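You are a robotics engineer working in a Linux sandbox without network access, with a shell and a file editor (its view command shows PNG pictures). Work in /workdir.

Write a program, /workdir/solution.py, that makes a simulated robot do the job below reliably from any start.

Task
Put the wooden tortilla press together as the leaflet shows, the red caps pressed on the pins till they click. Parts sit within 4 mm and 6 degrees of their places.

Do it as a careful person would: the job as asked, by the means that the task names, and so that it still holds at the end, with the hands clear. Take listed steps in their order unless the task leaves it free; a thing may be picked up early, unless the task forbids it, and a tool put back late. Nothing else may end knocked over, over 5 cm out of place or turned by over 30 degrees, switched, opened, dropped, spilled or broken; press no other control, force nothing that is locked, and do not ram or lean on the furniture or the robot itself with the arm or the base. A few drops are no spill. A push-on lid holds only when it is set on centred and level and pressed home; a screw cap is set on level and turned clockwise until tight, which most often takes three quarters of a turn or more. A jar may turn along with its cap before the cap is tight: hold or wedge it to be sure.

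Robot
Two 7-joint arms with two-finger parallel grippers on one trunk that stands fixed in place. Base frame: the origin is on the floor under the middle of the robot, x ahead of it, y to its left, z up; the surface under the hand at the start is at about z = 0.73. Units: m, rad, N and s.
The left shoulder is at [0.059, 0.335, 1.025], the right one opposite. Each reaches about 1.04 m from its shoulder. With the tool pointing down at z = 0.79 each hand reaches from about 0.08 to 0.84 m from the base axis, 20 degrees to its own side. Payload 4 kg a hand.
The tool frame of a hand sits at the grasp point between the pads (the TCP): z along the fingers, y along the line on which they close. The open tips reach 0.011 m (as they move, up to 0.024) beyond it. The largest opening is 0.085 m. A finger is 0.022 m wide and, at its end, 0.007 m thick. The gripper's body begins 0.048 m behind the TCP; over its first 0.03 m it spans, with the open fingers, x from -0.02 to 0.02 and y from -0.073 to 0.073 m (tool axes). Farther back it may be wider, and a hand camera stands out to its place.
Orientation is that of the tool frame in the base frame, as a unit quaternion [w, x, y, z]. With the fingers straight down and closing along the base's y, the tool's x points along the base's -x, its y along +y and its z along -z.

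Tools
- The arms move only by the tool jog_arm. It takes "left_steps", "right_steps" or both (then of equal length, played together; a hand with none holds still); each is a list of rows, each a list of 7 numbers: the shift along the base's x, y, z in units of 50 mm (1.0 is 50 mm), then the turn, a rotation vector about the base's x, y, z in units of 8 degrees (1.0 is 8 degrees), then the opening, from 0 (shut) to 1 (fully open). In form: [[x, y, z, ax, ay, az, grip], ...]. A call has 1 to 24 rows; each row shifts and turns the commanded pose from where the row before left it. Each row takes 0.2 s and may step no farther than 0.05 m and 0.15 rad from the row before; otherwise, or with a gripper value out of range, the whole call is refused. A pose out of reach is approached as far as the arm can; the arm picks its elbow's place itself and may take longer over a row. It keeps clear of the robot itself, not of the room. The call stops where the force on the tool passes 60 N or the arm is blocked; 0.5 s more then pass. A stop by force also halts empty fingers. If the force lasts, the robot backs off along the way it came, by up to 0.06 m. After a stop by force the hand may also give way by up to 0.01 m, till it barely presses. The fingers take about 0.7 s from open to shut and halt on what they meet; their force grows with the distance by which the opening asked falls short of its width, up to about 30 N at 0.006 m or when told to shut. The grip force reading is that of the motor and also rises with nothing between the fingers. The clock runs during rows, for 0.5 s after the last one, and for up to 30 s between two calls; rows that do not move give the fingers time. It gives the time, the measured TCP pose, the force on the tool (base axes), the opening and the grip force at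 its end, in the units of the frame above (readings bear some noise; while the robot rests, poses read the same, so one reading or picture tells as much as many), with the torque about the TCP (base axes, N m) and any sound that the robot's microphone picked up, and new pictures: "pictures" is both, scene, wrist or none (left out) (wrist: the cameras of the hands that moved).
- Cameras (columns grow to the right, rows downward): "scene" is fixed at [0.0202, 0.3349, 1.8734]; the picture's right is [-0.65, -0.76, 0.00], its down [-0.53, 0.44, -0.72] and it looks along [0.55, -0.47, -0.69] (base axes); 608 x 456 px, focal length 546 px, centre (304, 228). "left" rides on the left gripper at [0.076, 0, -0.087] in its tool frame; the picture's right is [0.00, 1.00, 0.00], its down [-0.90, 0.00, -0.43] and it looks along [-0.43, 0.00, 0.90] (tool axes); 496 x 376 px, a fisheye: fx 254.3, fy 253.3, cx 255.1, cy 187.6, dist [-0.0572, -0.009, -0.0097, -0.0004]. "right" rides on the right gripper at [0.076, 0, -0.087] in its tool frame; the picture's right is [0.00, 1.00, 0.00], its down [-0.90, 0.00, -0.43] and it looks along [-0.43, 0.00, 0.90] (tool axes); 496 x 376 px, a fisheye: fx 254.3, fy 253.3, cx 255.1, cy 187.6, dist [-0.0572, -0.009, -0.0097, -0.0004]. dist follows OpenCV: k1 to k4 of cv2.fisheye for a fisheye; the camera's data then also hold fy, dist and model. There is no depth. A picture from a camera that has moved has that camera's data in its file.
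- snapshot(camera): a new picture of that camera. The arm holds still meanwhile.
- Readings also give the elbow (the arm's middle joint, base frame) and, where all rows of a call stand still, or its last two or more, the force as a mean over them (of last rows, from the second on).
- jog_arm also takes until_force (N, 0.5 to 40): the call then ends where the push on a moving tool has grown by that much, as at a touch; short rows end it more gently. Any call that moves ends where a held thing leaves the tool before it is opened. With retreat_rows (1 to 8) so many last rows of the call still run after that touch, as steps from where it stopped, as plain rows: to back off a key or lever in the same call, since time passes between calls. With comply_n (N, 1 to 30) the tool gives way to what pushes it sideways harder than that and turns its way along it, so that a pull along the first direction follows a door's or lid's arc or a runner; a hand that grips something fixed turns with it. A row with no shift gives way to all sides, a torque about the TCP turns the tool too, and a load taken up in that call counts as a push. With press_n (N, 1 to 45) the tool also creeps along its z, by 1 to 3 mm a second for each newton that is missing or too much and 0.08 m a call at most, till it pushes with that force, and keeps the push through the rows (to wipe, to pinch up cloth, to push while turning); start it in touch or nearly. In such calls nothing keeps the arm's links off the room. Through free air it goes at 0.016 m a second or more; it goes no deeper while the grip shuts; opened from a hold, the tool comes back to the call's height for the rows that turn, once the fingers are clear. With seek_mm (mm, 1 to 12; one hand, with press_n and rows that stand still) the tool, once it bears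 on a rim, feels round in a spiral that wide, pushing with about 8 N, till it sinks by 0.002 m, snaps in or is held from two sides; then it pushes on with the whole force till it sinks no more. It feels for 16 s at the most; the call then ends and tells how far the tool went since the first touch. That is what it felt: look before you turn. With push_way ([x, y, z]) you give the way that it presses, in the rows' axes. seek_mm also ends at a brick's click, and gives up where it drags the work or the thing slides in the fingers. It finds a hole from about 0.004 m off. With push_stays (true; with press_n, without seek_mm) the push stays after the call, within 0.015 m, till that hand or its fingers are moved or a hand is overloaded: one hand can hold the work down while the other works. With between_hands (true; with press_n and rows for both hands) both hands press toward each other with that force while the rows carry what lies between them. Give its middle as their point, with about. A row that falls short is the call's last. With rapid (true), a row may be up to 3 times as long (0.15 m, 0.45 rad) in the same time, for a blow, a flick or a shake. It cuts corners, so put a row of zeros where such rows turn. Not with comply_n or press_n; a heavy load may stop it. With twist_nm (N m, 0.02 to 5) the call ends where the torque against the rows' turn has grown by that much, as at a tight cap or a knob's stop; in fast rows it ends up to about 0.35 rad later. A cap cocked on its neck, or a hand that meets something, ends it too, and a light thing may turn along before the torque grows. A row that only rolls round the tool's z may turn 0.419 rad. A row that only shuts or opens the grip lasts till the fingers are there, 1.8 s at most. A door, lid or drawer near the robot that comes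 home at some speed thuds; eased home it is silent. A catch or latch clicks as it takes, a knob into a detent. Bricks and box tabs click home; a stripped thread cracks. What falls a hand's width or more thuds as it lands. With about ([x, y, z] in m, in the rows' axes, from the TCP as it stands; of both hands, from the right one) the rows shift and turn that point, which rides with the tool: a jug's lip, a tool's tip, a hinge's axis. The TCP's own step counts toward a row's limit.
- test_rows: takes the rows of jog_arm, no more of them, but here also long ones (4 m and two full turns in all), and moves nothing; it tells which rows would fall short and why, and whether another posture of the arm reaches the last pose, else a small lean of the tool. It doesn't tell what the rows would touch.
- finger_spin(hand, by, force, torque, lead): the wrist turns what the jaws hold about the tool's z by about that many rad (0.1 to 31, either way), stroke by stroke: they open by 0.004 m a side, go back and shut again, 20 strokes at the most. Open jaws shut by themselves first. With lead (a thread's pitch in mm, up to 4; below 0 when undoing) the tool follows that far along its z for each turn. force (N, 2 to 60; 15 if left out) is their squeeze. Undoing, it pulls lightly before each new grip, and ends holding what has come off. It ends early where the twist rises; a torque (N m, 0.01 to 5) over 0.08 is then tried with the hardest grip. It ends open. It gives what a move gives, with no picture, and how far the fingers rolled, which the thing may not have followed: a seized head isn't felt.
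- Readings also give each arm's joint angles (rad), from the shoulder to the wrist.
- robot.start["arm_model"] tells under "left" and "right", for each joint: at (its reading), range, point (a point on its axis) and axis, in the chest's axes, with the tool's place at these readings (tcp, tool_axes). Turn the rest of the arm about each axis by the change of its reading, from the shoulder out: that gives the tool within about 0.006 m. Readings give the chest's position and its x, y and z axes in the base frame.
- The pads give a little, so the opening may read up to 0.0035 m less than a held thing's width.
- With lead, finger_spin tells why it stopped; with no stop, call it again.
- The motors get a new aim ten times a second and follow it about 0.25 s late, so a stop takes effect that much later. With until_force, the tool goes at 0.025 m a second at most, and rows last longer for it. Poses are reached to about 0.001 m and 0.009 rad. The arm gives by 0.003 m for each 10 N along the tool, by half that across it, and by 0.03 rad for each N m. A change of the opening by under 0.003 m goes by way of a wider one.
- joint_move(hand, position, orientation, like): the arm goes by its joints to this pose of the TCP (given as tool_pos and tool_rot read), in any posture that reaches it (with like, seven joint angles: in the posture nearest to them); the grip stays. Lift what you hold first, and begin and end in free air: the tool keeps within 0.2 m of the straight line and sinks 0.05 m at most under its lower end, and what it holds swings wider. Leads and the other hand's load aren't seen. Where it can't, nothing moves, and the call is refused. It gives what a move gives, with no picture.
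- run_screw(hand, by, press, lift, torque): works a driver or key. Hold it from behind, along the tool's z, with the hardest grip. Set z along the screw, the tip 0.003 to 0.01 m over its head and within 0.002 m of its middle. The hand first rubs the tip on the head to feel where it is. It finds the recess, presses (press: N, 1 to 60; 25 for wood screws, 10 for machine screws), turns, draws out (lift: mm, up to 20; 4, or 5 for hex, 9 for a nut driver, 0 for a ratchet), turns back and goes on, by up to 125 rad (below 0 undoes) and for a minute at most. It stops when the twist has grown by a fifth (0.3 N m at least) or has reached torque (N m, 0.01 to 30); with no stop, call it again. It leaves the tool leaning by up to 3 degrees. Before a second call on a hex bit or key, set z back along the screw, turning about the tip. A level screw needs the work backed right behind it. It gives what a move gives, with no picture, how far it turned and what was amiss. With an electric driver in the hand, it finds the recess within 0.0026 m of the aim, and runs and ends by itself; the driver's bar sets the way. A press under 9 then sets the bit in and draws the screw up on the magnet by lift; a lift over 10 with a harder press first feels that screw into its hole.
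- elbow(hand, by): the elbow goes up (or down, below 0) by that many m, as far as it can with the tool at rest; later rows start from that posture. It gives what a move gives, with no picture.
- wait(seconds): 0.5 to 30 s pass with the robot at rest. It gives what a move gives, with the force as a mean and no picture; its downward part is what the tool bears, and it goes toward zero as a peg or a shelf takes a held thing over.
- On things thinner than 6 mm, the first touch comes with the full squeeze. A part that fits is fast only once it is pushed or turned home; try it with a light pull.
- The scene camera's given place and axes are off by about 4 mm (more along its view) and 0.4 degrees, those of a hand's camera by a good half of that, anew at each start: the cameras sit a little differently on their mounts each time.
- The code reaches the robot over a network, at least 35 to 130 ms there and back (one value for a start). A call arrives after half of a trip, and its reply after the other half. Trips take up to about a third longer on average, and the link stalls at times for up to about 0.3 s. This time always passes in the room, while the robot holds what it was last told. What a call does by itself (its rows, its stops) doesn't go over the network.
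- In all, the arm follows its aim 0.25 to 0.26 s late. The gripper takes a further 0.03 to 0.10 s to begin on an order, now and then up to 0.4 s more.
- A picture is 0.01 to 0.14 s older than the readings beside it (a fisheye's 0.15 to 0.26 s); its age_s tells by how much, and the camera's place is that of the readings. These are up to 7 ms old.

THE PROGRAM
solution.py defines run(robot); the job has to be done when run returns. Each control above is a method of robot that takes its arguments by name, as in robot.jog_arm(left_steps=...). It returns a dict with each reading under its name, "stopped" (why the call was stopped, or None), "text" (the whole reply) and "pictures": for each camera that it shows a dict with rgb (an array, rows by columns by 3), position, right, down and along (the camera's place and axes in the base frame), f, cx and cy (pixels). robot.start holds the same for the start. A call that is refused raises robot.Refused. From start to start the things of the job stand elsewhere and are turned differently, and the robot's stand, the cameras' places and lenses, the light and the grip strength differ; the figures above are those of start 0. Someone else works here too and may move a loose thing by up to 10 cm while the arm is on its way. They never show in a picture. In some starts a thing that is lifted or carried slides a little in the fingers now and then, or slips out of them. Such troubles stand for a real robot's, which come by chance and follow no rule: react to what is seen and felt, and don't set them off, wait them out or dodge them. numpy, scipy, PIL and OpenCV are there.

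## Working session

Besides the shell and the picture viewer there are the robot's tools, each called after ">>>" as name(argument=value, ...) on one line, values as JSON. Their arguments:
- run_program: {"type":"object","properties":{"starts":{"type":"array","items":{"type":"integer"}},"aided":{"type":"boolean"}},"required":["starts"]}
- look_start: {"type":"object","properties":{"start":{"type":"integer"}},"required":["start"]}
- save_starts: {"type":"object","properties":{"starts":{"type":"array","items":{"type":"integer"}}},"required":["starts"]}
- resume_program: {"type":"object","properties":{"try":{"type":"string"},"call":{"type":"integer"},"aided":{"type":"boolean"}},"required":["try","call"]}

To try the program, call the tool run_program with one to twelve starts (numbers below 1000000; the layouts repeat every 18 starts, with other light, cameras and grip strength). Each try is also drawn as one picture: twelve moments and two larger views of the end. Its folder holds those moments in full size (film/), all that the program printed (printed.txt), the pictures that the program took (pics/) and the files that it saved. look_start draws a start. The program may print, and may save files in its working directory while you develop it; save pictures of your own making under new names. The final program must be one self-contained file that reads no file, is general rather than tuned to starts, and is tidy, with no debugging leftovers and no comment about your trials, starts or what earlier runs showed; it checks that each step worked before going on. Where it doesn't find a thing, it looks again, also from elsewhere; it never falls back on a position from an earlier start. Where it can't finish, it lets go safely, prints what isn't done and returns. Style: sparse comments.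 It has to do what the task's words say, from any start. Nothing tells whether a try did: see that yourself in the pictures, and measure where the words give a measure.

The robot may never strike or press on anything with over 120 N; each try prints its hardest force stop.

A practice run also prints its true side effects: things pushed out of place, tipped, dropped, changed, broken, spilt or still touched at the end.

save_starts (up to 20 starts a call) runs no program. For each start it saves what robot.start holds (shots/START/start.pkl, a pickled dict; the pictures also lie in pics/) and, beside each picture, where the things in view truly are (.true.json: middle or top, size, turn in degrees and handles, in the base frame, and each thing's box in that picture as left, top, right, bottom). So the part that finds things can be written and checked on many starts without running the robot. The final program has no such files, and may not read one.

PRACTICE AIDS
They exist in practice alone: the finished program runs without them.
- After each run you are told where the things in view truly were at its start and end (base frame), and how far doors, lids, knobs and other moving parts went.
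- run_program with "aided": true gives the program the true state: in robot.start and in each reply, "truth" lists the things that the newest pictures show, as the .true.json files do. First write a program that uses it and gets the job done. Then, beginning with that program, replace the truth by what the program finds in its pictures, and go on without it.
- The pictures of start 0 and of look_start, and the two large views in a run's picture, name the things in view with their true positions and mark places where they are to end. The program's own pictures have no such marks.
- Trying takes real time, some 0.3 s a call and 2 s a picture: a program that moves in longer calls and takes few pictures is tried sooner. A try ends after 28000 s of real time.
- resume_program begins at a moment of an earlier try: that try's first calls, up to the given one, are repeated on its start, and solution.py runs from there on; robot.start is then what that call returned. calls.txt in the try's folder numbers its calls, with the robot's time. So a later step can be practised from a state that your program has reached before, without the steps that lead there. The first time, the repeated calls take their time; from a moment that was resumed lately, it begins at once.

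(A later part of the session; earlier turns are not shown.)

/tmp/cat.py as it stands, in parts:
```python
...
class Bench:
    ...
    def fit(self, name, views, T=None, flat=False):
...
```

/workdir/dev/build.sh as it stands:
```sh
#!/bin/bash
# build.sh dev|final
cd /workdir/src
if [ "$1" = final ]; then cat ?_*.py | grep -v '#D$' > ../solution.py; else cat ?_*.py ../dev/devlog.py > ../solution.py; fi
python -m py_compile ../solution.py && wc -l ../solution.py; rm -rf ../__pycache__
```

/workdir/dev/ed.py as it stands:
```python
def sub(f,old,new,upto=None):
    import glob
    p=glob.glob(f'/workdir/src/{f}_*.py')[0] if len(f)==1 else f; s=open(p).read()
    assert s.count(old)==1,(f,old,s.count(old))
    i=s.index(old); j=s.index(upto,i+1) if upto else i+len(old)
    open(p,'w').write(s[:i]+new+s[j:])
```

```bash
cd /workdir; cat src/f_run.py; cat dev/devlog.py; cat dev/sum.sh dev/lg.sh
```

```text
# ---------------------------------------------------------------- assembling

SLIDES = np.array([(0.8, 0.3, 0.8, 0.3, 1.2, 0.3), (2.5, 0.4, 3, 0.4, 3, 0.4), (8, 0.4, 8, 0.4, 12, 0.4)])
# Places at which to show a part to the other hand: nearer to the robot than its seat, higher, and turned.
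SHOWS = [(0, 0, 0), (70, 90, 0)] + [(back, 130, spin) for back in (120, 220) for spin in (0, 45, -45, 90, -90)]


class Assembly(Planner):
    def grip(self, hand, tool, opening, width, short):
        """Goes down round a part and shuts the fingers; higher up if they meet its rest instead."""
        arms = self.arms
        if arms.creep(hand, tool, 6):
            if norm(arms.pose(hand)[:3, 3] - tool[:3, 3]) > short:
                raise Trouble('something is in the way of the fingers')
            tool = backed(arms.pose(hand), 1.5)
        for _ in range(3):
            arms.settle(hand, tool)
            arms.set_grip(hand, 0)
            log('gripped', hand, arms.width(hand), arms.force(hand))  #D
            if arms.width(hand) <= width + 3:
                break
            arms.set_grip(hand, opening)
            tool = shift(1.5 * Z) @ tool
        if not width - 4 <= arms.width(hand) <= width + 3:
            arms.set_grip(hand, opening)
            raise Trouble('the fingers missed the part')

    def let_go(self, hand, opening):
        self.follow()
        self.arms.set_grip(hand, opening)
        self.held = None
        self.arms.glide(hand, backed(self.arms.aim[hand]))

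    def pick(self, name, plan):
        """Takes hold of a part after a last look from just above it."""
        arms, hand, grasp = self.arms, plan.hand, plan.grasp
        tool = self.at[name] @ plan.pick @ grasp.tool
        opening = self.opening(hand, name, self.at[name], tool, grasp.width) or grasp.width + 9
        self.make_room(hand, [tool, backed(tool)], opening)
        arms.set_grip(hand, opening)
        self.travel(hand, backed(tool))
        before = self.at[name]
        self.track(name, [arms.view(hand)])
        tool = self.at[name] @ inv(before) @ tool
        arms.settle(hand, backed(tool, 40))
        self.grip(hand, tool, opening, grasp.width, 8 if name in ('lever', 'saddle') else 4)
        slack = untwist(inv(arms.pose(hand)) @ tool)[:3] * (1, 0, 1)
        self.held, self.holder, self.hold = name, hand, shift(slack) @ inv(grasp.tool)
        arms.load[hand], self.holds = arms.width(hand), [self.hold]
        self.back_out()

    def held_as(self):
        return Grasp(0, inv(self.hold), self.arms.width(self.holder) + 1)

    def lay_down(self, spot=None):
        """Sets the part held on the board, at the spot given or else at the nearest that will do."""
        name, hand, grasp = self.held, self.holder, self.held_as()
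        spots = self.spots(name)
        spots = spots[np.argsort(norm(spots[:, :3, 3] - self.at[name][:3, 3], axis=1))]
        for T in shift(8 * Z) @ (spots if spot is None else np.r_[[spot], spots]):
            _, roll = self.can_pick(hand, name, T, grasp)
            if roll is not None:
                tool = T @ roll @ grasp.tool
                self.make_room(hand, [tool], grasp.width)
                self.travel(hand, shift(8 * Z) @ tool)
                self.arms.creep(hand, shift(-20 * Z) @ tool, 4, pace=1.5)
                return self.let_go(hand, grasp.width + 9)
        raise Trouble(f'there is no room to put the {kind_of(name)} down')

    def watch(self, name, plan):
        """Puts the other hand where it sees the joint from the side on which the part can slide in the fingers.
        Where no such view of the seat is to be had, it returns a shift at which to show the part instead."""
        hand, helper, (_, entry, joint), model = plan.hand, OTHER[plan.hand], ENTRY[kind_of(name)], model_of(name)
        near_joint = model.filling[np.argsort(norm(model.filling - joint, axis=1))[:20]]
        keep_off = self.sweep(hand, name, plan.roll @ plan.grasp.tool)
        if not self.held:
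            keep_off += arm_shape(hand, self.at[name] @ plan.pick @ plan.grasp.tool, 45)
        later = None if plan.backing is None else self.seat(pin_of(name)) @ plan.backing

        def wish(backs, poses):
            sideways = np.abs(backs @ tool[:3, 1])
            detour = 0 if later is None else (norm(poses[:, :3, 3] - later[:3, 3], axis=1) / 100
                                              + angle(poses[:, :3, 2], later[:3, 2]) / 30)
            return np.where(sideways > 0.4, 7 * np.maximum(0.75 - sideways, 0) + detour, np.inf)

        if self.arms.grip[helper]:
            self.arms.set_grip(helper, 0)
        at_seat = self.seat(name, entry + 14)
        pivot = shift(at_seat[:3, 3])
        for back, up, spin in SHOWS:
            aside = shift(-back, 0, up) @ pivot @ turn(Z, spin) @ inv(pivot)
            T = aside @ at_seat
            tool = T @ plan.roll @ plan.grasp.tool
            arm, load = arm_shape(hand, tool, plan.grasp.width), apply(inv(tool) @ T, model.skin)
            if not up or (strain(hand, tool) < np.inf and self.room(hand, tool, 30, self.obstacles(name), load) > 20):
                with suppress(NoWay):
                    self.face(apply(T, near_joint), 0.8 * LOOK_FROM[kind_of(name)], [helper], wish, self.parts(name) + arm,
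                              keep_off + arm + model.shape.at(T), SIGHTS, 0.6)
                    return aside if up else None
        return None

    def back_pin(self, hand, pin, tool):
        """Pushes a pin home with the shut fingers, which then stay against its head."""
        arms, behind, home = self.arms, self.seat(pin, BEHIND_PIN) @ tool, self.seat(pin, 0.5) @ tool
        try:
            self.travel(hand, shift(30 * Z) @ behind)
        except NoWay:
            self.park(self.holder)
            self.travel(hand, shift(30 * Z) @ behind)
        if arms.creep(hand, behind, 6):
            raise Trouble('something is in the way behind the pin')
        if arms.creep(hand, home, 5, pace=2):
            arms.creep(hand, home, 5, pace=2)
        out = (home - arms.pose(hand))[:3, 3] @ self.inward(pin)
        self.at[pin] = self.seat(pin, max(out, 0))
        if out > 8:
            self.joined.discard(pin)
            raise Trouble('the pin is stuck')

    def measure(self, least=0, at_seat=True):
        """Sees where the seat is and how the part sits in the fingers; a slide of under `least` is ignored."""
        name, model = self.held, model_of(self.held)
        own, side = views = [self.arms.view(h) for h in (self.holder, OTHER[self.holder])]
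        if at_seat:
            fits = [self.track(carrier, views) for carrier in carriers(name)]
            side.tool = inv(fits[-1].shift(1)) @ side.tool
        best = None
        log('MEASURE', name, self, side.tool)  #D
        for sigma in SLIDES:
            fit = Fit(model, own.tool @ self.holds[-1], views, self.parts(name), sigma, own.tool @ shift(0, 0, TIP - 8))
            log('inhand', name, fit, fit.drift[:6])  #D
            if best is None or fit.edges > best.edges + 0.04:
                best = fit
            if best.edges > 0.6 and sigma[0] > 1:
                break
        if best.edges < 0.5:
            raise Trouble(f'the {kind_of(name)} cannot be made out in the fingers')
        if norm(best.drift[:6]) > least:
            self.hold = inv(own.tool) @ best.pose
            if best.sigma[0] > 1:
                self.holds.append(self.hold)

    def insert(self, name, plan):
        """Lines the part up by sight, eases it in and lets go of it."""
        arms, hand, kind = self.arms, plan.hand, kind_of(name)
        entry = ENTRY[kind][1]

        def tool(out):
            return self.seat(name, out) @ plan.roll @ inv(self.hold)

        self.travel(hand, tool(entry + 14))
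        for width in (4, 7, 10):
            if (aside := self.watch(name, plan)) is not None:
                self.travel(hand, aside @ tool(entry + 14))
                self.measure(at_seat=False)
                self.travel(hand, tool(entry + 14))
            for _ in range(3):
                self.measure()
                _, beside, turned = self.misfit(name)
                arms.glide(hand, tool(entry + 6))
                if beside < 4 and turned < 3:
                    break
            stop = self.stop(hand, name, plan.roll @ inv(self.hold), plan.grasp.width)
            if stop is None:
                raise Trouble(f'the {kind} has slid too far in the fingers')
            if kind == 'cap':
                self.back_pin(OTHER[hand], pin_of(name), plan.backing)
                self.travel(hand, tool(entry + 6))
                self.track('base', [arms.view(hand)])
                arms.settle(hand, tool(entry + 6))
            caught = arms.creep(hand, tool(entry - 5), 3, pace=1)
            if self.press(name, caught, width) if kind == 'cap' else self.ease(name, stop[0], caught, width):
                if name in ('lid', 'lever'):
                    self.centre(name, tool)
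                return self.let_go(hand, stop[1])
            self.back_out()
            self.setbacks += 1
            del self.holds[1:]
        raise Trouble(f'the {kind} does not go in')

    def inward(self, name):
        return -self.seat(name)[:3, :3] @ ENTRY[kind_of(name)][0]

    def advance(self, name, out):
        """The pose of the holding hand that brings the part straight along its way in to so far out."""
        return shift(self.inward(name) * (self.misfit(name)[0] - out)) @ self.arms.aim[self.holder]

    def ease(self, name, gap, caught, width):
        """Moves a part in, feeling for the opening where it catches. True if it went far enough.
        A pin goes by stages, since one that misses a hole may push the base along unfelt."""
        arms, hand, is_pin = self.arms, self.holder, kind_of(name) == 'pin'
        for goal in (63, 46, gap) if is_pin else (-2,):
            while (out := self.misfit(name)[0]) > max(goal + 2, gap + 4):
                if caught and not arms.feel(hand, self.inward(name), 3 if is_pin else 4, width):
                    return is_pin and out < PIN_GAPS[-1] + 2
                caught = self.misfit(name)[0] > goal and arms.creep(hand, self.advance(name, goal), 4.5, pace=2)
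                if not caught:
                    break
            if goal > gap:
                self.track('base', [arms.view(h) for h in SIDE])
                if self.misfit(name)[0] > goal + 6:
                    return False
        return True

    def centre(self, name, tool):
        """Brings the eye of the lid or the lever in line with the holes of its fork."""
        for _ in range(3):
            self.measure(least=2.5)
            _, beside, turned = self.misfit(name)
            if beside < 1.4 and turned < 1.5:
                return
            self.arms.glide(self.holder, tool(3.5))
            self.arms.creep(self.holder, tool(-2), 3, pace=1)

    def press(self, name, caught, width):
        """Presses a cap on, step by step. True once it has clicked."""
        arms, hand = self.arms, self.holder
        rest = arms.force(hand)
        if caught or arms.creep(hand, self.advance(name, -1), 3, pace=1):
            if self.misfit(name)[0] > 3 and not arms.clicked() and not arms.feel(hand, self.inward(name), 3, width):
                if self.misfit(name)[0] > 6:
                    return False
        start = arms.aim[hand]
        for depth in np.arange(1.5, 20, 1.5):
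            goal = shift(depth * self.inward(name)) @ start
            if arms.clicked() or norm(arms.force(hand) - rest) > 14:
                break
            arms.play(hand, [goal], trim=0, lag=20)
            log('press', self.misfit(name)[0], depth, arms.force(hand), arms.force(OTHER[hand]))  #D
        return arms.clicked()

    def back_out(self):
        """Draws the part held straight out of its seat."""
        entry = ENTRY[kind_of(self.held)][1]
        out, beside, _ = self.misfit(self.held)
        if out < entry + 6 and beside < 15:
            self.arms.glide(self.holder, self.advance(self.held, entry + 12))

    def stand_back(self):
        """Takes the hands away from the work; a part that is still held stays held."""
        arms = self.arms
        self.follow()
        if self.held and arms.load[self.holder] is None:
            self.held = None
        for hand in SIDE:
            with suppress(Trouble):
                if not self.free(hand):
                    self.back_out()
                    continue
                if arms.grip[hand] == 0 and arms.width(hand) > 3:
                    arms.set_grip(hand, min(arms.width(hand) + 9, 85))
                if self.room(hand, arms.pose(hand), arms.width(hand), self.obstacles()) < 15:
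                    arms.glide(hand, backed(arms.aim[hand]))

    def in_seat(self, name):
        """A pin counts once it is through all three holes; it is judged by its head, which is what shows."""
        out, beside, turned = self.misfit(name)
        if kind_of(name) == 'pin':
            return -4 < out < PIN_GAPS[-1] + 4 and norm((inv(self.seat(name)) @ self.at[name])[1:3, 3]) < 4.5 and turned < 8
        return abs(out) < 3 and beside < 3 and turned < 5 and (kind_of(name) != 'cap' or self.arms.clicked())

    def seated(self, name, views):
        """Whether the views show a part in its seat."""
        fit = self.fit(name, views)
        if fit.edges < 0.5 or fit.worst < 0.33:
            return False
        for carrier in carriers(name):
            self.track(carrier, views)
        self.note(name, fit.pose)
        return self.in_seat(name)

    def choose(self, name):
        """The plans for a part; of two alike, it takes the other if that is much easier."""
        self.dip = max(self.floor - apply(self.at[name], model_of(name).skin)[:, 2].min() - 1, 0)
        plans, twin = self.plans(name, self.at[name]), name.replace('1', '2')
        cost = plans[0].cost if plans else np.inf
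        if cost > 1.5 and twin != name and twin not in self.joined:
            with suppress(Trouble):
                self.locate(twin)
                self.at[name], self.at[twin] = self.at[twin], self.at[name]
                others = self.plans(name, self.at[name])
                if others and others[0].cost < cost:
                    return others
                self.at[name], self.at[twin] = self.at[twin], self.at[name]
        return plans

    def attempt(self, name):
        """One go at a part, from wherever it is. True once it is in its seat."""
        if self.held != name and name in self.at and self.misfit(name)[1] < 12 and self.seated(name, self.look_at(name)):
            return True
        if self.held:
            plan = self.ending(self.holder, name, self.held_as()) if self.held == name else None
            if plan is None:
                return self.lay_down()
        else:
            self.locate(name)
            if self.in_seat(name):
                return True
            plans = self.choose(name)
            detour = None if plans and plans[0].cost < 4 else self.relay(name)
            if detour and (not plans or detour[0].cost + 2 < plans[0].cost):
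                log('relay', name, detour[1], detour[0].hand)  #D
                self.pick(name, detour[0])
                return self.lay_down(detour[1])
            if not plans:
                raise Trouble(f'the {kind_of(name)} cannot be reached')
            plan = plans[0]
            log('plan', name, plan.hand, plan.cost, untwist(plan.grasp.tool @ DOWN), untwist(plan.pick)[3:], untwist(plan.roll)[3:])  #D
            self.watch(name, plan)
            self.pick(name, plan)
        self.insert(name, plan)
        if kind_of(name) == 'cap':
            self.at[name] = self.seat(name)
            self.stand_back()
            return True
        return self.seated(name, [self.arms.view(h) for h in SIDE])

    def review(self, name, failures):
        """After a failure: finds the base again and, if it goes on, checks the part fitted before."""
        if self.held and failures % 2 == 0:
            self.lay_down()
        for carrier in carriers(name):
            self.locate(carrier)
        before = STEPS[STEPS.index(name) - 1]
        if failures > 1 and kind_of(before) != 'cap' and not self.seated(before, self.look_at(before)):
            self.joined.discard(before)

    def assemble(self):
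        goes, failures, failed = dict.fromkeys(STEPS, 0), dict.fromkeys(STEPS, 0), False
        why = 'a part does not stay in its seat'
        while name := next((n for n in STEPS if n not in self.joined), None):
            log('STEP', name, self)  #D
            goes[name] += 1
            if goes[name] > 14:
                raise Trouble(why)
            try:
                if failed:
                    failed = False
                    self.review(name, failures[name])
                elif self.attempt(name):
                    log('DONE', name, self.at[name])  #D
                    self.joined.add(name)
                    self.dip, self.setbacks, self.arms.heard = 0, 0, ''
            except Trouble as trouble:
                log('TROUBLE', name, trouble)  #D
                why, failed = str(trouble), True
                failures[name] += 1
                self.setbacks += 1
                self.stand_back()

    def finish(self):
        self.stand_back()
        with suppress(Trouble):
            if self.held:
                self.lay_down()
        with suppress(Trouble):
            if self.held:
                height = apply(self.at[self.held], model_of(self.held).skin)[:, 2].min() - self.floor
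                self.arms.creep(self.holder, shift(-(height + 14) * Z) @ self.arms.aim[self.holder], 4, pace=2)
                self.let_go(self.holder, self.arms.width(self.holder) + 10)
        for hand in SIDE:
            with suppress(Trouble):
                self.park(hand)


def run(robot):
    job = Assembly(robot)
    try:
        job.survey()
        job.assemble()
    except Trouble as why:
        print(f'Not fitted: {", ".join(n for n in STEPS if n not in job.joined)}; {why}.')
    job.finish()


# ---- development wrapper
import pickle as _pk, time as _tm
_STATE = {'truth': None, 'n': 0, 't': 0}
_LOG = None


def _truth(name, T):
    k = name.split()[0]
    c = apply(T, np.array({'base': (0, 0, 55), 'lid': (27, 0, 23), 'saddle': (0, 0, 0), 'lever': (116.5, 0, 0), 'pin': (26, 0, 0), 'cap': (12, 0, 0)}[k], float))
    yaw = np.degrees(np.arctan2(T[1, 0], T[0, 0]))
    s = f'({c[0]:.1f},{c[1]:.1f},{c[2]:.1f}) yaw {yaw:.1f} pitch {np.degrees(np.arcsin(T[2, 0])):.1f} roll {np.degrees(np.arcsin(T[2, 1])):.1f}'
    L = [t for t in _STATE['truth'] or [] if t['name'].split()[-1] == k]
    if L:
        t = min(L, key=lambda t: norm(np.array(t['centre']) * 1e3 - c))
        d = c - np.array(t['centre']) * 1e3
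        s += f' ERR({d[0]:.1f},{d[1]:.1f},{d[2]:.1f})'
        if k not in ('pin', 'cap'):
            s += f" {(yaw - t['yaw']) % 180 - 90:.1f} tilt {t['tilt']}"
    return s


def log(tag, *a):
    global _LOG
    if _LOG is None:
        _LOG = open('log.txt', 'w')
    out = []
    if tag in ('TRACK', 'MEASURE'):
        name, job, extra = a
        _pk.dump((tag, _STATE['n'], name, {k: getattr(job, k) for k in _KEYS + ('held', 'holder', 'hold', 'holds')}, extra), open('fits.pkl', 'ab'))
        return
    if tag == 'STEP':
        name, job = a
        if name in _SAVED:
            return
        _SAVED.add(name)
        _pk.dump(({k: getattr(job, k) for k in _KEYS}, {k: getattr(job.arms, k) for k in _ARMS}, job.arms.now['time']), open(f"state_{name.replace(' ', '')}.pkl", 'wb'))
        a = (name,)
    for v in a:
        if isinstance(v, Fit):
            v = f"n{v.count} e{v.edges:.2f} w{v.worst:.2f} c{v.colour:.2f} each{np.round(v.each, 2).tolist()} " + _truth(a[0], v.pose)
        elif isinstance(v, np.ndarray) and v.shape == (4, 4):
            v = _truth(a[0], v) if isinstance(a[0], str) and a[0].split()[0] in MODELS else np.round(untwist(v), 1).tolist()
        elif isinstance(v, (np.ndarray, float)):
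            v = np.round(v, 1).tolist()
        out.append(str(v))
    print(f"{_STATE['n']} {_STATE['t']:.0f}s {tag}", *out, file=_LOG, flush=True)


class _Rec:
    def __init__(self, robot):
        self._r, self.start, self.Refused = robot, robot.start, robot.Refused
        self._f = open('rec.pkl', 'wb')
        self._keep('start', {}, robot.start)

    def _keep(self, name, kw, r):
        _STATE['truth'] = r.get('truth') or _STATE['truth']
        _STATE['t'] = r.get('time', _STATE['t'])
        q = dict(r)
        q['pictures'] = {c: dict(p, rgb=cv2.imencode('.png', p['rgb'])[1]) for c, p in r.get('pictures', {}).items()}
        _pk.dump((name, kw, q), self._f)
        self._f.flush()

    def __getattr__(self, name):
        def call(**kw):
            r = getattr(self._r, name)(**kw)
            _STATE['n'] += 1
            self._keep(name, kw, r)
            if r.get('stopped') or 'heard' in r.get('text', ''):
                log('!', name, (r.get('stopped') or '')[:90], [l for l in r['text'].split('\n') if l.startswith('heard')])
            return r
        return call


_run = run


def run(robot):
    t0 = _tm.time()
    try:
        _run(_Rec(robot))
    finally:
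        log('end', f'real {_tm.time() - t0:.0f}s cpu {_tm.process_time():.0f}s')


_KEYS = ('at', 'joined', 'rests', 'floor', 'bounds', 'area')
_ARMS = ('aim', 'grip', 'nominal', 'mounts')
_RESUME = None
_SAVED = set()
#!/bin/bash
# sum.sh RUNNO : one line a start
for d in /workdir/runs/$1_start*; do echo "${d##*_start}: $(grep -E "TROUBLE|DONE|relay| end |blocked|thud" $d/log.txt | sed -E 's/^([0-9]+) [0-9]+s DONE ([a-z]+) ?([12]?).*/\2\3@\1/; s/^([0-9]+) [0-9]+s TROUBLE ([a-z]+) ?([12]?) /[\1 /; s/^([0-9]+) [0-9]+s relay.*/relay@\1/; s/^[0-9]+ ([0-9]+s) end real ([0-9]+s).*/END \1/; s/ the / /g; s/is not where it was/moved/' | cut -c1-70 | sed -E 's/^(\[.*)/\1]/' | tr '\n' ' ')"; done
#!/bin/bash
# lg.sh RUN from to [tail] [grep -v pattern]
awk -v a=$2 -v b=$3 '$1>=a && $1<=b' /workdir/runs/$1/log.txt | grep -vE "${5:-misfit}" | sed -E 's/ each\[[^]]*\]//; s/ roll [-0-9.]+//; s/stopped in row [0-9]+ \(([lr])[a-z]+ hand\): the force on the tool changed.*/touch \1/; s/ (True|False)$//' | cut -c1-150 | tail -${4:-30}
```

```bash
cd /workdir; cat dev/m4.py; cat dev/ed.py; ls runs | tail -22; df -h /workdir | tail -1; du -sh runs
```

```text
# does measure() get the hold back from a prior that has slid?
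exec(open('/workdir/dev/lib.py').read()); load(globals(),'f')
def log(*a): pass
res={}; rg=np.random.default_rng(1)
for d in sorted(glob.glob(f'/workdir/runs/{sys.argv[1]}_start*')):
    run=d.split('/')[-1]; Rp=Replay(globals(),run); seen=set()
    for tag,i,name,st,side in fits(run):
        k=name.split()[0]
        if tag!='MEASURE' or k not in sys.argv[2:] or name in seen: continue
        seen.add(name); job=Assembly(type('R',(),{'start':decode(Rp.R[0][2])})); job.arms=Rp.arms
        V={v.hand:v for v in (Rp.view(i-1),Rp.view(i))}; V[OTHER[st['holder']]].tool=side; Rp.state(i)
        job.arms=type('A',(),{'view':staticmethod(lambda h:V[h]),'pose':staticmethod(Rp.arms.pose)})
        def go(h0):
            for a,b in st.items(): setattr(job,a,b)
            job.hold=h0; job.holds=[h0]
            try: job.measure(at_seat=False)
            except Trouble: return None
            return job.hold
        ref=go(st['holds'][-1]); J=np.array(ENTRY[k][2],float); G=shift(0,0,TIP-8); out=[]
        if ref is None: continue
        for a in (-12,-6,-3,3,6,12):
            h=go(G@shift(rg.normal(0,2.5),0,rg.normal(0,2.5))@turn(Y,a*(0.6 if k in('lid','lever') else 1))@inv(G)@ref)
            out.append(np.nan if h is None else norm(apply(h,J)-apply(ref,J)))
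        res.setdefault(k,[]).extend(out)
        if not np.max(out)<2.5: print(run[9:],i,name,np.round(out,1),flush=True)
for k,v in res.items(): v=np.array(v); print(k,len(v),'median',np.nanmedian(v).round(2),'>2.5',(v>2.5).sum(),'>5',(v>5).sum(),'none',np.isnan(v).sum())
def sub(f,old,new,upto=None):
    import glob
    p=glob.glob(f'/workdir/src/{f}_*.py')[0] if len(f)==1 else f; s=open(p).read()
    assert s.count(old)==1,(f,old,s.count(old))
    i=s.index(old); j=s.index(upto,i+1) if upto else i+len(old)
    open(p,'w').write(s[:i]+new+s[j:])
016_start8
016_start9
017_start109
017_start110
017_start112
017_start115
017_start122
017_start123
017_start124
017_start125
017_start48
017_start49
017_start66
017_start9
018_start109
018_start110
018_start123
018_start124
018_start125
018_start48
018_start66
018_start9
/dev/vda        252G  3.5G   78G   5% /
2.1G	runs
```

```bash
cd /workdir; cp -r src dev/old/src_018; cat > /tmp/e.py <<'E'
exec(open('/workdir/dev/ed.py').read())
sub('f', "if best is None or fit.edges > best.edges + 0.04:", "if best is None or fit.score > best.score + 0.04:")
E
python /tmp/e.py; time OMP_NUM_THREADS=1 python dev/m4.py 018 pin 2>&1 | tail -12
```

```text
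110 292 pin 2 [2.6 3.5 2.5 2.  2.2 1.1]
123 104 pin 1 [7.5 7.2 1.  8.2 8.2 7.7]
125 246 pin 2 [0.4 0.5 1.3 1.4 0.5 3. ]
48 262 pin 2 [4.3 0.4 0.3 1.3 1.4 0.6]
9 93 pin 1 [5.4 0.9 1.6 0.3 3.9 1.7]
pin 96 median 0.99 >2.5 12 >5 6 none 0
real	0m54.959s
user	0m54.238s
sys	0m0.367s
```

```bash
cd /workdir; dev/build.sh dev
```

```text
1783 ../solution.py
```

>>> run_program(starts=[200,201,202,203,204,205,206,207,208,209,210,211], aided=true)

```text
start 200: the program ran to its end; ended at 754 s after 324 calls; force stops 0; side effects: none; picture: runs/019_start200/film.png
truly, at the start (base frame, m): wooden press base middle [0.61, 0.128, 0.797], turned -90.0 degrees; wooden press lid middle [0.658, 0.474, 0.765], turned -14.0 degrees; iron saddle middle [0.639, 0.271, 0.752], turned 16.0 degrees; dark press lever middle [0.558, 0.0, 0.762], turned -88.0 degrees; hinge pin middle [0.697, -0.133, 0.762], turned -5.0 degrees; hinge pin middle [0.637, -0.133, 0.762], turned -5.0 degrees; red pin cap middle [0.566, -0.132, 0.762], turned 0.0 degrees; red pin cap middle [0.506, -0.132, 0.762], turned 0.0 degrees; dial middle [0.54, -0.51, 0.948], turned to 0.0 degrees (shut 0.0, open 355.0); kitchen timer middle [0.54, -0.51, 0.917], turned -100.0 degrees; white prep board middle [0.61, 0.128, 0.746], turned -90.0 degrees; kitchen scale middle [0.8, -0.52, 0.909], turned -86.0 degrees; kitchen scale tare button middle [0.718, -0.581, 0.919], slid to -0.0 (shut 0.0, open 0.002)
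truly, at the end (base frame, m): wooden press base middle [0.611, 0.129, 0.797], turned -89.0 degrees; wooden press lid middle [0.638, 0.129, 0.793], turned -90.0 degrees; dark press lever middle [0.612, 0.128, 0.836], turned -89.0 degrees; hinge pin middle [0.726, 0.134, 0.787], turned -177.0 degrees; hinge pin middle [0.496, 0.132, 0.836], turned 0.0 degrees; red pin cap middle [0.726, 0.086, 0.787], turned 1.0 degrees; red pin cap middle [0.496, 0.084, 0.836], turned 1.0 degrees; dial middle [0.54, -0.51, 0.948], turned to 0.0 degrees (shut 0.0, open 355.0); kitchen timer middle [0.54, -0.51, 0.917], turned -100.0 degrees
truly, parts that move: dial turns from 0 (shut) to 355 (open) degrees: 0 at the start, 0 to 0 on the way, 0 at the end; kitchen scale tare button slides from 0 (shut) to 2 (open) mm: -0 at the start, -0 to -0 on the way, -0 at the end

start 201: the program ran to its end; ended at 784 s after 329 calls; force stops 0; side effects: none; picture: runs/019_start201/film.png
truly, at the start (base frame, m): wooden press base middle [0.709, 0.105, 0.797], turned -89.0 degrees; wooden press lid middle [0.719, 0.423, 0.765], turned -37.0 degrees; iron saddle middle [0.691, 0.251, 0.752], turned -111.0 degrees; dark press lever middle [0.609, -0.042, 0.759], turned -99.0 degrees; hinge pin middle [0.799, -0.155, 0.762], turned -4.0 degrees; hinge pin middle [0.739, -0.157, 0.762], turned -4.0 degrees; red pin cap middle [0.668, -0.156, 0.762], turned 1.0 degrees; red pin cap middle [0.608, -0.157, 0.762], turned 1.0 degrees
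truly, at the end (base frame, m): wooden press base middle [0.709, 0.105, 0.797], turned -89.0 degrees; wooden press lid middle [0.735, 0.105, 0.793], turned -89.0 degrees; iron saddle middle [0.724, 0.105, 0.814], turned -89.0 degrees; dark press lever middle [0.71, 0.106, 0.836], turned -89.0 degrees; hinge pin middle [0.593, 0.107, 0.836], turned -179.0 degrees; hinge pin middle [0.823, 0.111, 0.787], turned -179.0 degrees; red pin cap middle [0.824, 0.064, 0.787], turned 1.0 degrees; red pin cap middle [0.594, 0.059, 0.836], turned 1.0 degrees; dial middle [0.64, -0.56, 0.948], turned to 0.0 degrees (shut 0.0, open 355.0); kitchen timer middle [0.64, -0.56, 0.917], turned -100.0 degrees
truly, parts that move: dial turns from 0 (shut) to 355 (open) degrees: 0 at the start, 0 to 0 on the way, 0 at the end

start 202: the program ran to its end; ended at 695 s after 309 calls; force stops 0; side effects: none; picture: runs/019_start202/film.png
truly, at the start (base frame, m): wooden press base middle [0.543, 0.12, 0.797], turned -90.0 degrees; wooden press lid middle [0.627, 0.458, 0.765], turned 103.0 degrees; iron saddle middle [0.738, 0.25, 0.752], turned 162.0 degrees; dark press lever middle [0.499, -0.032, 0.757], turned -106.0 degrees; hinge pin middle [0.702, -0.163, 0.762], turned -10.0 degrees; hinge pin middle [0.642, -0.158, 0.762], turned -10.0 degrees; red pin cap middle [0.572, -0.15, 0.762], turned -5.0 degrees; red pin cap middle [0.512, -0.144, 0.762], turned -5.0 degrees; dial middle [0.59, -0.51, 0.948], turned to 0.0 degrees (shut 0.0, open 355.0); kitchen timer middle [0.59, -0.51, 0.917], turned -100.0 degrees; white prep board middle [0.64, 0.106, 0.746], turned -95.0 degrees
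truly, at the end (base frame, m): wooden press base middle [0.543, 0.12, 0.797], turned -90.0 degrees; wooden press lid middle [0.57, 0.119, 0.793], turned -90.0 degrees; dark press lever middle [0.545, 0.119, 0.836], turned -90.0 degrees; hinge pin middle [0.428, 0.124, 0.836], turned 180.0 degrees; hinge pin middle [0.658, 0.124, 0.787], turned 0.0 degrees; red pin cap middle [0.428, 0.077, 0.836], turned 0.0 degrees; red pin cap middle [0.658, 0.076, 0.787], turned 0.0 degrees; dial middle [0.59, -0.51, 0.948], turned to 0.0 degrees (shut 0.0, open 355.0); kitchen timer middle [0.59, -0.51, 0.917], turned -100.0 degrees
truly, parts that move: dial turns from 0 (shut) to 355 (open) degrees: 0 at the start, 0 to 0 on the way, 0 at the end

start 203: the program ran to its end; ended at 881 s after 361 calls; force stops 0; side effects: none; picture: runs/019_start203/film.png
truly, at the start (base frame, m): wooden press base middle [0.664, 0.073, 0.797], turned -89.0 degrees; wooden press lid middle [0.651, 0.405, 0.765], turned 19.0 degrees; iron saddle middle [0.603, 0.234, 0.752], turned -35.0 degrees; dark press lever middle [0.477, -0.062, 0.754], turned -99.0 degrees; hinge pin middle [0.752, -0.188, 0.762], turned -5.0 degrees; hinge pin middle [0.692, -0.189, 0.762], turned -5.0 degrees; red pin cap middle [0.621, -0.187, 0.762], turned 1.0 degrees; red pin cap middle [0.561, -0.188, 0.762], turned 1.0 degrees; white prep board middle [0.664, 0.073, 0.746], turned -89.0 degrees
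truly, at the end (base frame, m): wooden press base middle [0.664, 0.073, 0.797], turned -89.0 degrees; wooden press lid middle [0.69, 0.073, 0.793], turned -89.0 degrees; iron saddle middle [0.679, 0.072, 0.814], turned 90.0 degrees; dark press lever middle [0.665, 0.073, 0.836], turned -89.0 degrees; hinge pin middle [0.779, 0.078, 0.787], turned -179.0 degrees; hinge pin middle [0.549, 0.076, 0.836], turned 0.0 degrees; red pin cap middle [0.779, 0.031, 0.787], turned 1.0 degrees; red pin cap middle [0.549, 0.028, 0.836], turned 1.0 degrees; dial middle [0.59, -0.61, 0.948], turned to 0.0 degrees (shut 0.0, open 355.0); kitchen timer middle [0.59, -0.61, 0.917], turned -100.0 degrees
truly, parts that move: dial turns from 0 (shut) to 355 (open) degrees: 0 at the start, 0 to 0 on the way, 0 at the end; kitchen scale tare button slides from 0 (shut) to 2 (open) mm: -0 at the start, -0 to -0 on the way, -0 at the end

start 204: the program ran to its end; ended at 763 s after 324 calls; force stops 0; side effects: none; picture: runs/019_start204/film.png
truly, at the start (base frame, m): wooden press base middle [0.653, 0.024, 0.797], turned -91.0 degrees; wooden press lid middle [0.652, 0.384, 0.765], turned 92.0 degrees; iron saddle middle [0.564, 0.171, 0.752], turned -57.0 degrees; dark press lever middle [0.652, -0.121, 0.762], turned -91.0 degrees; hinge pin middle [0.733, -0.24, 0.762], turned -7.0 degrees; hinge pin middle [0.673, -0.239, 0.762], turned -7.0 degrees; red pin cap middle [0.602, -0.235, 0.762], turned -1.0 degrees; red pin cap middle [0.542, -0.234, 0.762], turned -1.0 degrees; dial middle [0.59, -0.61, 0.948], turned to 0.0 degrees (shut 0.0, open 355.0); kitchen timer middle [0.59, -0.61, 0.917], turned -100.0 degrees; white prep board middle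 [0.653, 0.024, 0.746], turned -91.0 degrees
truly, at the end (base frame, m): wooden press base middle [0.653, 0.024, 0.797], turned -91.0 degrees; wooden press lid middle [0.68, 0.024, 0.793], turned -91.0 degrees; iron saddle middle [0.668, 0.023, 0.814], turned -91.0 degrees; dark press lever middle [0.654, 0.024, 0.836], turned -91.0 degrees; hinge pin middle [0.768, 0.025, 0.787], turned -1.0 degrees; hinge pin middle [0.538, 0.031, 0.836], turned -1.0 degrees; red pin cap middle [0.767, -0.022, 0.787], turned -1.0 degrees; red pin cap middle [0.537, -0.017, 0.836], turned -1.0 degrees; dial middle [0.59, -0.61, 0.948], turned to 0.0 degrees (shut 0.0, open 355.0); kitchen timer middle [0.59, -0.61, 0.917], turned -100.0 degrees
truly, parts that move: dial turns from 0 (shut) to 355 (open) degrees: 0 at the start, 0 to 0 on the way, 0 at the end

start 205: the program ran to its end; ended at 780 s after 336 calls; force stops 0; side effects: none; picture: runs/019_start205/film.png
truly, at the start (base frame, m): wooden press base middle [0.712, 0.03, 0.797], turned -90.0 degrees; wooden press lid middle [0.667, 0.357, 0.765], turned 162.0 degrees; iron saddle middle [0.723, 0.164, 0.752], turned 69.0 degrees; dark press lever middle [0.51, -0.203, 0.744], turned -8.0 degrees; hinge pin middle [0.797, -0.232, 0.762], turned -6.0 degrees; hinge pin middle [0.737, -0.232, 0.762], turned -6.0 degrees; red pin cap middle [0.666, -0.23, 0.762], turned 0.0 degrees; red pin cap middle [0.606, -0.23, 0.762], turned 0.0 degrees; dial middle [0.64, -0.66, 0.948], turned to 0.0 degrees (shut 0.0, open 355.0); kitchen timer middle [0.64, -0.66, 0.917], turned -100.0 degrees
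truly, at the end (base frame, m): wooden press base middle [0.712, 0.03, 0.797], turned -90.0 degrees; wooden press lid middle [0.74, 0.03, 0.793], turned -90.0 degrees; iron saddle middle [0.729, 0.029, 0.814], turned 90.0 degrees; dark press lever middle [0.714, 0.03, 0.836], turned -90.0 degrees; hinge pin middle [0.597, 0.034, 0.836], turned -180.0 degrees; hinge pin middle [0.827, 0.034, 0.787], turned -177.0 degrees; red pin cap middle [0.828, -0.014, 0.787], turned 0.0 degrees; red pin cap middle [0.597, -0.013, 0.836], turned 0.0 degrees
truly, parts that move: dial turns from 0 (shut) to 355 (open) degrees: 0 at the start, 0 to 0 on the way, 0 at the end

start 206: the program ran to its end; ended at 1122 s after 496 calls; force stops 0; side effects: none; picture: runs/019_start206/film.png
truly, at the start (base frame, m): wooden press base middle [0.705, -0.032, 0.797], turned -91.0 degrees; wooden press lid middle [0.728, 0.298, 0.765], turned 144.0 degrees; iron saddle middle [0.7, 0.113, 0.752], turned 142.0 degrees; dark press lever middle [0.703, -0.177, 0.762], turned -91.0 degrees; hinge pin middle [0.783, -0.296, 0.762], turned -7.0 degrees; hinge pin middle [0.724, -0.294, 0.762], turned -7.0 degrees; red pin cap middle [0.653, -0.29, 0.762], turned -1.0 degrees; red pin cap middle [0.593, -0.289, 0.762], turned -1.0 degrees
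truly, at the end (base frame, m): wooden press base middle [0.705, -0.032, 0.797], turned -91.0 degrees; wooden press lid middle [0.732, -0.033, 0.793], turned -92.0 degrees; iron saddle middle [0.72, -0.033, 0.814], turned 88.0 degrees; dark press lever middle [0.707, -0.032, 0.836], turned -91.0 degrees; hinge pin middle [0.82, -0.031, 0.787], turned -1.0 degrees; hinge pin middle [0.59, -0.025, 0.836], turned -1.0 degrees; red pin cap middle [0.819, -0.078, 0.787], turned -1.0 degrees; red pin cap middle [0.589, -0.072, 0.836], turned -1.0 degrees
truly, parts that move: dial turns from 0 (shut) to 355 (open) degrees: 0 at the start, 0 to 0 on the way, 0 at the end

start 207: the program ran to its end; ended at 727 s after 324 calls; force stops 0; side effects: none; picture: runs/019_start207/film.png
truly, at the start (base frame, m): wooden press base middle [0.702, -0.05, 0.797], turned -91.0 degrees; wooden press lid middle [0.701, 0.263, 0.765], turned -132.0 degrees; iron saddle middle [0.752, 0.074, 0.752], turned -81.0 degrees; dark press lever middle [0.702, -0.195, 0.762], turned -91.0 degrees; hinge pin middle [0.784, -0.313, 0.762], turned -6.0 degrees; hinge pin middle [0.724, -0.312, 0.762], turned -6.0 degrees; red pin cap middle [0.653, -0.309, 0.762], turned -1.0 degrees; red pin cap middle [0.593, -0.308, 0.762], turned -1.0 degrees; dial middle [0.64, -0.71, 0.948], turned to 0.0 degrees (shut 0.0, open 355.0); kitchen timer middle [0.64, -0.71, 0.917], turned -100.0 degrees; white prep board middle [0.702, -0.05, 0.746], turned -91.0 degrees
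truly, at the end (base frame, m): wooden press base middle [0.7, -0.051, 0.797], turned -90.0 degrees; wooden press lid middle [0.727, -0.05, 0.793], turned -90.0 degrees; iron saddle middle [0.714, -0.05, 0.814], turned -89.0 degrees; dark press lever middle [0.701, -0.051, 0.836], turned -90.0 degrees; hinge pin middle [0.815, -0.047, 0.787], turned 0.0 degrees; hinge pin middle [0.585, -0.047, 0.836], turned 0.0 degrees; red pin cap middle [0.815, -0.094, 0.787], turned 0.0 degrees; red pin cap middle [0.585, -0.094, 0.836], turned 0.0 degrees
truly, parts that move: dial turns from 0 (shut) to 355 (open) degrees: 0 at the start, 0 to 0 on the way, 0 at the end

start 208: the program ran to its end; ended at 995 s after 431 calls; force stops 0; side effects: none; picture: runs/019_start208/film.png
truly, at the start (base frame, m): wooden press base middle [0.657, 0.178, 0.797], turned -92.0 degrees; wooden press lid middle [0.588, 0.5, 0.765], turned -171.0 degrees; iron saddle middle [0.54, 0.31, 0.752], turned 37.0 degrees; dark press lever middle [0.655, 0.033, 0.762], turned -92.0 degrees; hinge pin middle [0.735, -0.086, 0.762], turned -7.0 degrees; hinge pin middle [0.675, -0.084, 0.762], turned -7.0 degrees; red pin cap middle [0.604, -0.08, 0.762], turned -2.0 degrees; red pin cap middle [0.544, -0.079, 0.762], turned -2.0 degrees; white prep board middle [0.657, 0.178, 0.746], turned -92.0 degrees; dial middle [0.59, -0.51, 0.948], turned to 0.0 degrees (shut 0.0, open 355.0); kitchen timer middle [0.59, -0.51, 0.917], turned -100.0 degrees
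truly, at the end (base frame, m): wooden press base middle [0.657, 0.178, 0.797], turned -92.0 degrees; wooden press lid middle [0.683, 0.176, 0.793], turned -92.0 degrees; iron saddle middle [0.672, 0.176, 0.814], turned 88.0 degrees; dark press lever middle [0.659, 0.178, 0.836], turned -91.0 degrees; hinge pin middle [0.543, 0.187, 0.836], turned -2.0 degrees; hinge pin middle [0.772, 0.179, 0.787], turned 180.0 degrees; red pin cap middle [0.77, 0.131, 0.787], turned -2.0 degrees; red pin cap middle [0.541, 0.139, 0.836], turned -2.0 degrees; dial middle [0.59, -0.51, 0.948], turned to 0.0 degrees (shut 0.0, open 355.0); kitchen timer middle [0.59, -0.51, 0.917], turned -100.0 degrees
truly, parts that move: dial turns from 0 (shut) to 355 (open) degrees: 0 at the start, 0 to 0 on the way, 0 at the end

start 209: the program ran to its end; ended at 853 s after 364 calls; force stops 0; side effects: none; picture: runs/019_start209/film.png
truly, at the start (base frame, m): wooden press base middle [0.718, 0.168, 0.797], turned -91.0 degrees; wooden press lid middle [0.735, 0.504, 0.765], turned 150.0 degrees; iron saddle middle [0.591, 0.303, 0.752], turned -157.0 degrees; dark press lever middle [0.718, 0.023, 0.762], turned -91.0 degrees; hinge pin middle [0.8, -0.095, 0.762], turned -6.0 degrees; hinge pin middle [0.74, -0.094, 0.762], turned -6.0 degrees; red pin cap middle [0.669, -0.091, 0.762], turned -1.0 degrees; red pin cap middle [0.609, -0.091, 0.762], turned -1.0 degrees
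truly, at the end (base frame, m): wooden press base middle [0.718, 0.168, 0.797], turned -91.0 degrees; wooden press lid middle [0.744, 0.167, 0.793], turned -91.0 degrees; iron saddle middle [0.611, 0.248, 0.752], turned 174.0 degrees; dark press lever middle [0.718, 0.023, 0.762], turned -91.0 degrees; hinge pin middle [0.8, -0.095, 0.762], turned -1.0 degrees; hinge pin middle [0.833, 0.171, 0.787], turned -1.0 degrees; red pin cap middle [0.669, -0.091, 0.762], turned 0.0 degrees; red pin cap middle [0.832, 0.123, 0.787], turned -1.0 degrees; dial middle [0.64, -0.51, 0.948], turned to 0.0 degrees (shut 0.0, open 355.0); kitchen timer middle [0.64, -0.51, 0.917], turned -100.0 degrees
truly, parts that move: dial turns from 0 (shut) to 355 (open) degrees: 0 at the start, 0 to 0 on the way, 0 at the end
Not fitted: saddle, lever, pin 2, cap 2; the saddle cannot be reached.

start 210: the program ran to its end; ended at 793 s after 349 calls; force stops 0; side effects: none; picture: runs/019_start210/film.png
truly, at the start (base frame, m): wooden press base middle [0.607, 0.064, 0.797], turned -90.0 degrees; wooden press lid middle [0.521, 0.359, 0.765], turned 60.0 degrees; iron saddle middle [0.701, 0.181, 0.752], turned -98.0 degrees; dark press lever middle [0.61, -0.081, 0.762], turned -90.0 degrees; hinge pin middle [0.693, -0.197, 0.762], turned -5.0 degrees; hinge pin middle [0.633, -0.198, 0.762], turned -5.0 degrees; red pin cap middle [0.563, -0.196, 0.762], turned 0.0 degrees; red pin cap middle [0.503, -0.196, 0.762], turned 0.0 degrees; white prep board middle [0.607, 0.064, 0.746], turned -90.0 degrees; dial middle [0.54, -0.61, 0.948], turned to 0.0 degrees (shut 0.0, open 355.0)
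truly, at the end (base frame, m): wooden press base middle [0.607, 0.064, 0.797], turned -90.0 degrees; wooden press lid middle [0.634, 0.064, 0.793], turned -90.0 degrees; iron saddle middle [0.623, 0.063, 0.814], turned -90.0 degrees; dark press lever middle [0.609, 0.064, 0.836], turned -89.0 degrees; hinge pin middle [0.722, 0.069, 0.787], turned 0.0 degrees; hinge pin middle [0.492, 0.067, 0.836], turned 0.0 degrees; red pin cap middle [0.722, 0.021, 0.787], turned 0.0 degrees; red pin cap middle [0.492, 0.02, 0.836], turned 0.0 degrees; dial middle [0.54, -0.61, 0.948], turned to 0.0 degrees (shut 0.0, open 355.0); kitchen timer middle [0.54, -0.61, 0.917], turned -100.0 degrees
truly, parts that move: dial turns from 0 (shut) to 355 (open) degrees: 0 at the start, 0 to 0 on the way, 0 at the end

start 211: the program ran to its end; ended at 666 s after 299 calls; force stops 0; side effects: none; picture: runs/019_start211/film.png
truly, at the start (base frame, m): wooden press base middle [0.605, 0.049, 0.797], turned -89.0 degrees; wooden press lid middle [0.594, 0.392, 0.765], turned -25.0 degrees; iron saddle middle [0.471, 0.188, 0.752], turned 140.0 degrees; dark press lever middle [0.608, -0.096, 0.762], turned -89.0 degrees; hinge pin middle [0.693, -0.212, 0.762], turned -5.0 degrees; hinge pin middle [0.633, -0.213, 0.762], turned -5.0 degrees; red pin cap middle [0.562, -0.212, 0.762], turned 1.0 degrees; red pin cap middle [0.502, -0.212, 0.762], turned 1.0 degrees; white prep board middle [0.605, 0.049, 0.746], turned -89.0 degrees; dial middle [0.54, -0.66, 0.948], turned to 0.0 degrees (shut 0.0, open 355.0); kitchen timer middle [0.54, -0.66, 0.917], turned -100.0 degrees
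truly, at the end (base frame, m): wooden press base middle [0.605, 0.049, 0.797], turned -89.0 degrees; wooden press lid middle [0.631, 0.049, 0.793], turned -90.0 degrees; dark press lever middle [0.606, 0.049, 0.836], turned -89.0 degrees; hinge pin middle [0.72, 0.054, 0.787], turned 1.0 degrees; hinge pin middle [0.49, 0.052, 0.836], turned -179.0 degrees; red pin cap middle [0.72, 0.007, 0.787], turned 1.0 degrees; red pin cap middle [0.49, 0.005, 0.836], turned 1.0 degrees; kitchen timer middle [0.54, -0.66, 0.917], turned -100.0 degrees
truly, parts that move: dial turns from 0 (shut) to 355 (open) degrees: 0 at the start, 0 to 0 on the way, 0 at the end
```

```bash
cd /workdir; dev/sum.sh 019
```

```text
200: lid@56 pin1@112 cap1@152 saddle@183 lever@219 pin2@265 cap2@319 END 754s 
201: lid@50 pin1@112 cap1@150 saddle@179 [201 lever moved] lever@250 pin2@286 cap2@325 END 784s 
202: lid@61 pin1@110 cap1@145 saddle@177 lever@211 pin2@254 cap2@304 END 695s 
203: lid@57 pin1@112 cap1@151 [164 saddle moved] saddle@220 lever@260 pin2@313 cap2@357 END 881s 
204: lid@54 pin1@96 cap1@134 saddle@167 [189 it slipped out of fingers] lever@232 pin2@275 cap2@320 END 763s 
205: lid@56 pin1@126 cap1@165 saddle@196 lever@237 pin2@281 cap2@332 END 780s 
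206: relay@29 lid@78 pin1@126 cap1@169 [192 it slipped out of fingers] [244 it slipped out of fingers] 295 681s ! jog_arm stopped in row 15 (right hand): held thing left too [295 it slipped out of fingers] saddle@360 lever@403 pin2@450 cap2@493 END 1122s 
207: lid@59 pin1@106 cap1@147 saddle@181 lever@233 pin2@276 cap2@321 END 727s 
208: [37 lid moved] lid@86 pin1@148 cap1@183 saddle@218 [245 it slipped out of fingers] [282 it slipped out of fingers] lever@344 pin2@385 cap2@426 END 995s 
209: lid@65 pin1@136 cap1@176 [201 it slipped out of fingers] [231 saddle cannot be reached] [252 saddle cannot be reached] [280 saddle cannot be reached] [302 saddle cannot be reached] [324 saddle cannot be reached] [348 saddle cannot be reached] END 853s 
210: [44 it slipped out of fingers] lid@87 pin1@134 cap1@169 saddle@200 lever@249 pin2@298 cap2@345 END 793s 
211: lid@51 pin1@93 cap1@129 saddle@159 lever@199 pin2@253 cap2@294 END 666s 
```

```bash
cd /workdir; dev/lg.sh 019_start209 177 260 40 'misfit| fit '; cat dev/wi.py; cat dev/v3.py | head -20
```

```text
183 442s located saddle (591.4,303.5,750.9) yaw 113.1 pitch -0.0 ERR(0.4,0.5,-1.1) 0.1 tilt 0
183 442s plan saddle left 0.1 [-3.0, 0.0, 18.5, -0.0, -10.0, -0.0] [0.0, 0.0, 0.0] [0.0, 0.0, 0.0]
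199 475s gripped left 28 [0.5, -0.8, 0.7]
201 481s ! jog_arm stopped in row 14 (left hand): the held thing left the tool; the commanded pose is now the []
201 481s TROUBLE saddle it slipped out of the fingers
208 492s located base (718.2,168.6,796.2) yaw -0.5 pitch -0.0 ERR(0.2,0.6,-0.8) 0.5 tilt 0
214 501s located lid (744.9,167.3,792.1) yaw -0.7 pitch -0.2 ERR(0.9,0.3,-0.9) 0.3 tilt 0
223 523s search saddle n404 e0.76 w0.76 c0.98 (611.7,248.0,751.3) yaw -95.6 pitch -0.3 ERR(0.7,0.0,-0.7) 0.4 tilt 0 16
231 549s located saddle (610.9,247.5,750.8) yaw -95.9 pitch -0.7 ERR(-0.1,-0.5,-1.2) 0.1 tilt 0
231 549s TROUBLE saddle the saddle cannot be reached
236 563s located base (717.5,167.6,796.5) yaw -0.5 pitch 0.0 ERR(-0.5,-0.4,-0.5) 0.5 tilt 0
243 576s located lid (744.6,166.5,792.8) yaw -0.6 pitch -0.1 ERR(0.6,-0.5,-0.2) 0.4 tilt 0
252 594s located saddle (611.8,247.5,751.2) yaw -95.8 pitch 0.2 ERR(0.8,-0.5,-0.8) 0.2 tilt 0
252 594s TROUBLE saddle the saddle cannot be reached
# what-if: a dry job in the state of a recorded call
exec(open('/workdir/dev/dry.py').read().split("if __name__")[0])
def state(run,call):
    R=records(run); i=call
    while 'left_tool_pos' not in R[i][2]: i-=1
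    st=dict(decode(R[0][2])); A=Dry(Fake(st)); now=dict(R[i][2]); A.arms.robot=Fake(now); A.arms.now=now
    A.arms.aim={h:A.arms.pose(h) for h in SIDE}; A.arms.grip={h:A.arms.width(h) for h in SIDE}
    S=[f for f in fits(run) if f[1]<=call][-1][3]
    for k,v in S.items(): setattr(A,k,v)
    if A.held: h=A.holder; A.arms.robot.grip[h]=A.arms.load[h]=A.arms.width(h); A.arms.grip[h]=0
    A.follow(); return A
# v3.py RUN x y z a b : crops round a point in all snapshots that show it
exec(open('/workdir/dev/lib.py').read()); load(globals(),'f')
Rp=Replay(globals(),sys.argv[1]); P=np.array([list(map(float,sys.argv[2:5]))]); ims=[]
for i in Rp.snaps:
    if int(sys.argv[5])<=i<=int(sys.argv[6]) and len(ims)<21:
        v=Rp.view(i); uv=v.project(P)
        if not v.open[v.pixels(uv)][0]: continue
        x,y=np.clip(uv[0]-(70,55),0,(496-140,376-110)).astype(int)
        im=cv2.resize(v.lens['rgb'][y:y+110,x:x+140],None,fx=1.5,fy=1.5,interpolation=cv2.INTER_CUBIC)
        cv2.putText(im,f'{i} {norm(v.eye-P[0]):.0f}',(2,12),0,.45,(0,0,255)); ims.append(im)
mont(ims,7,sys.argv[7] if len(sys.argv)>7 else '/workdir/pics/m0.png'); print(len(ims))
```

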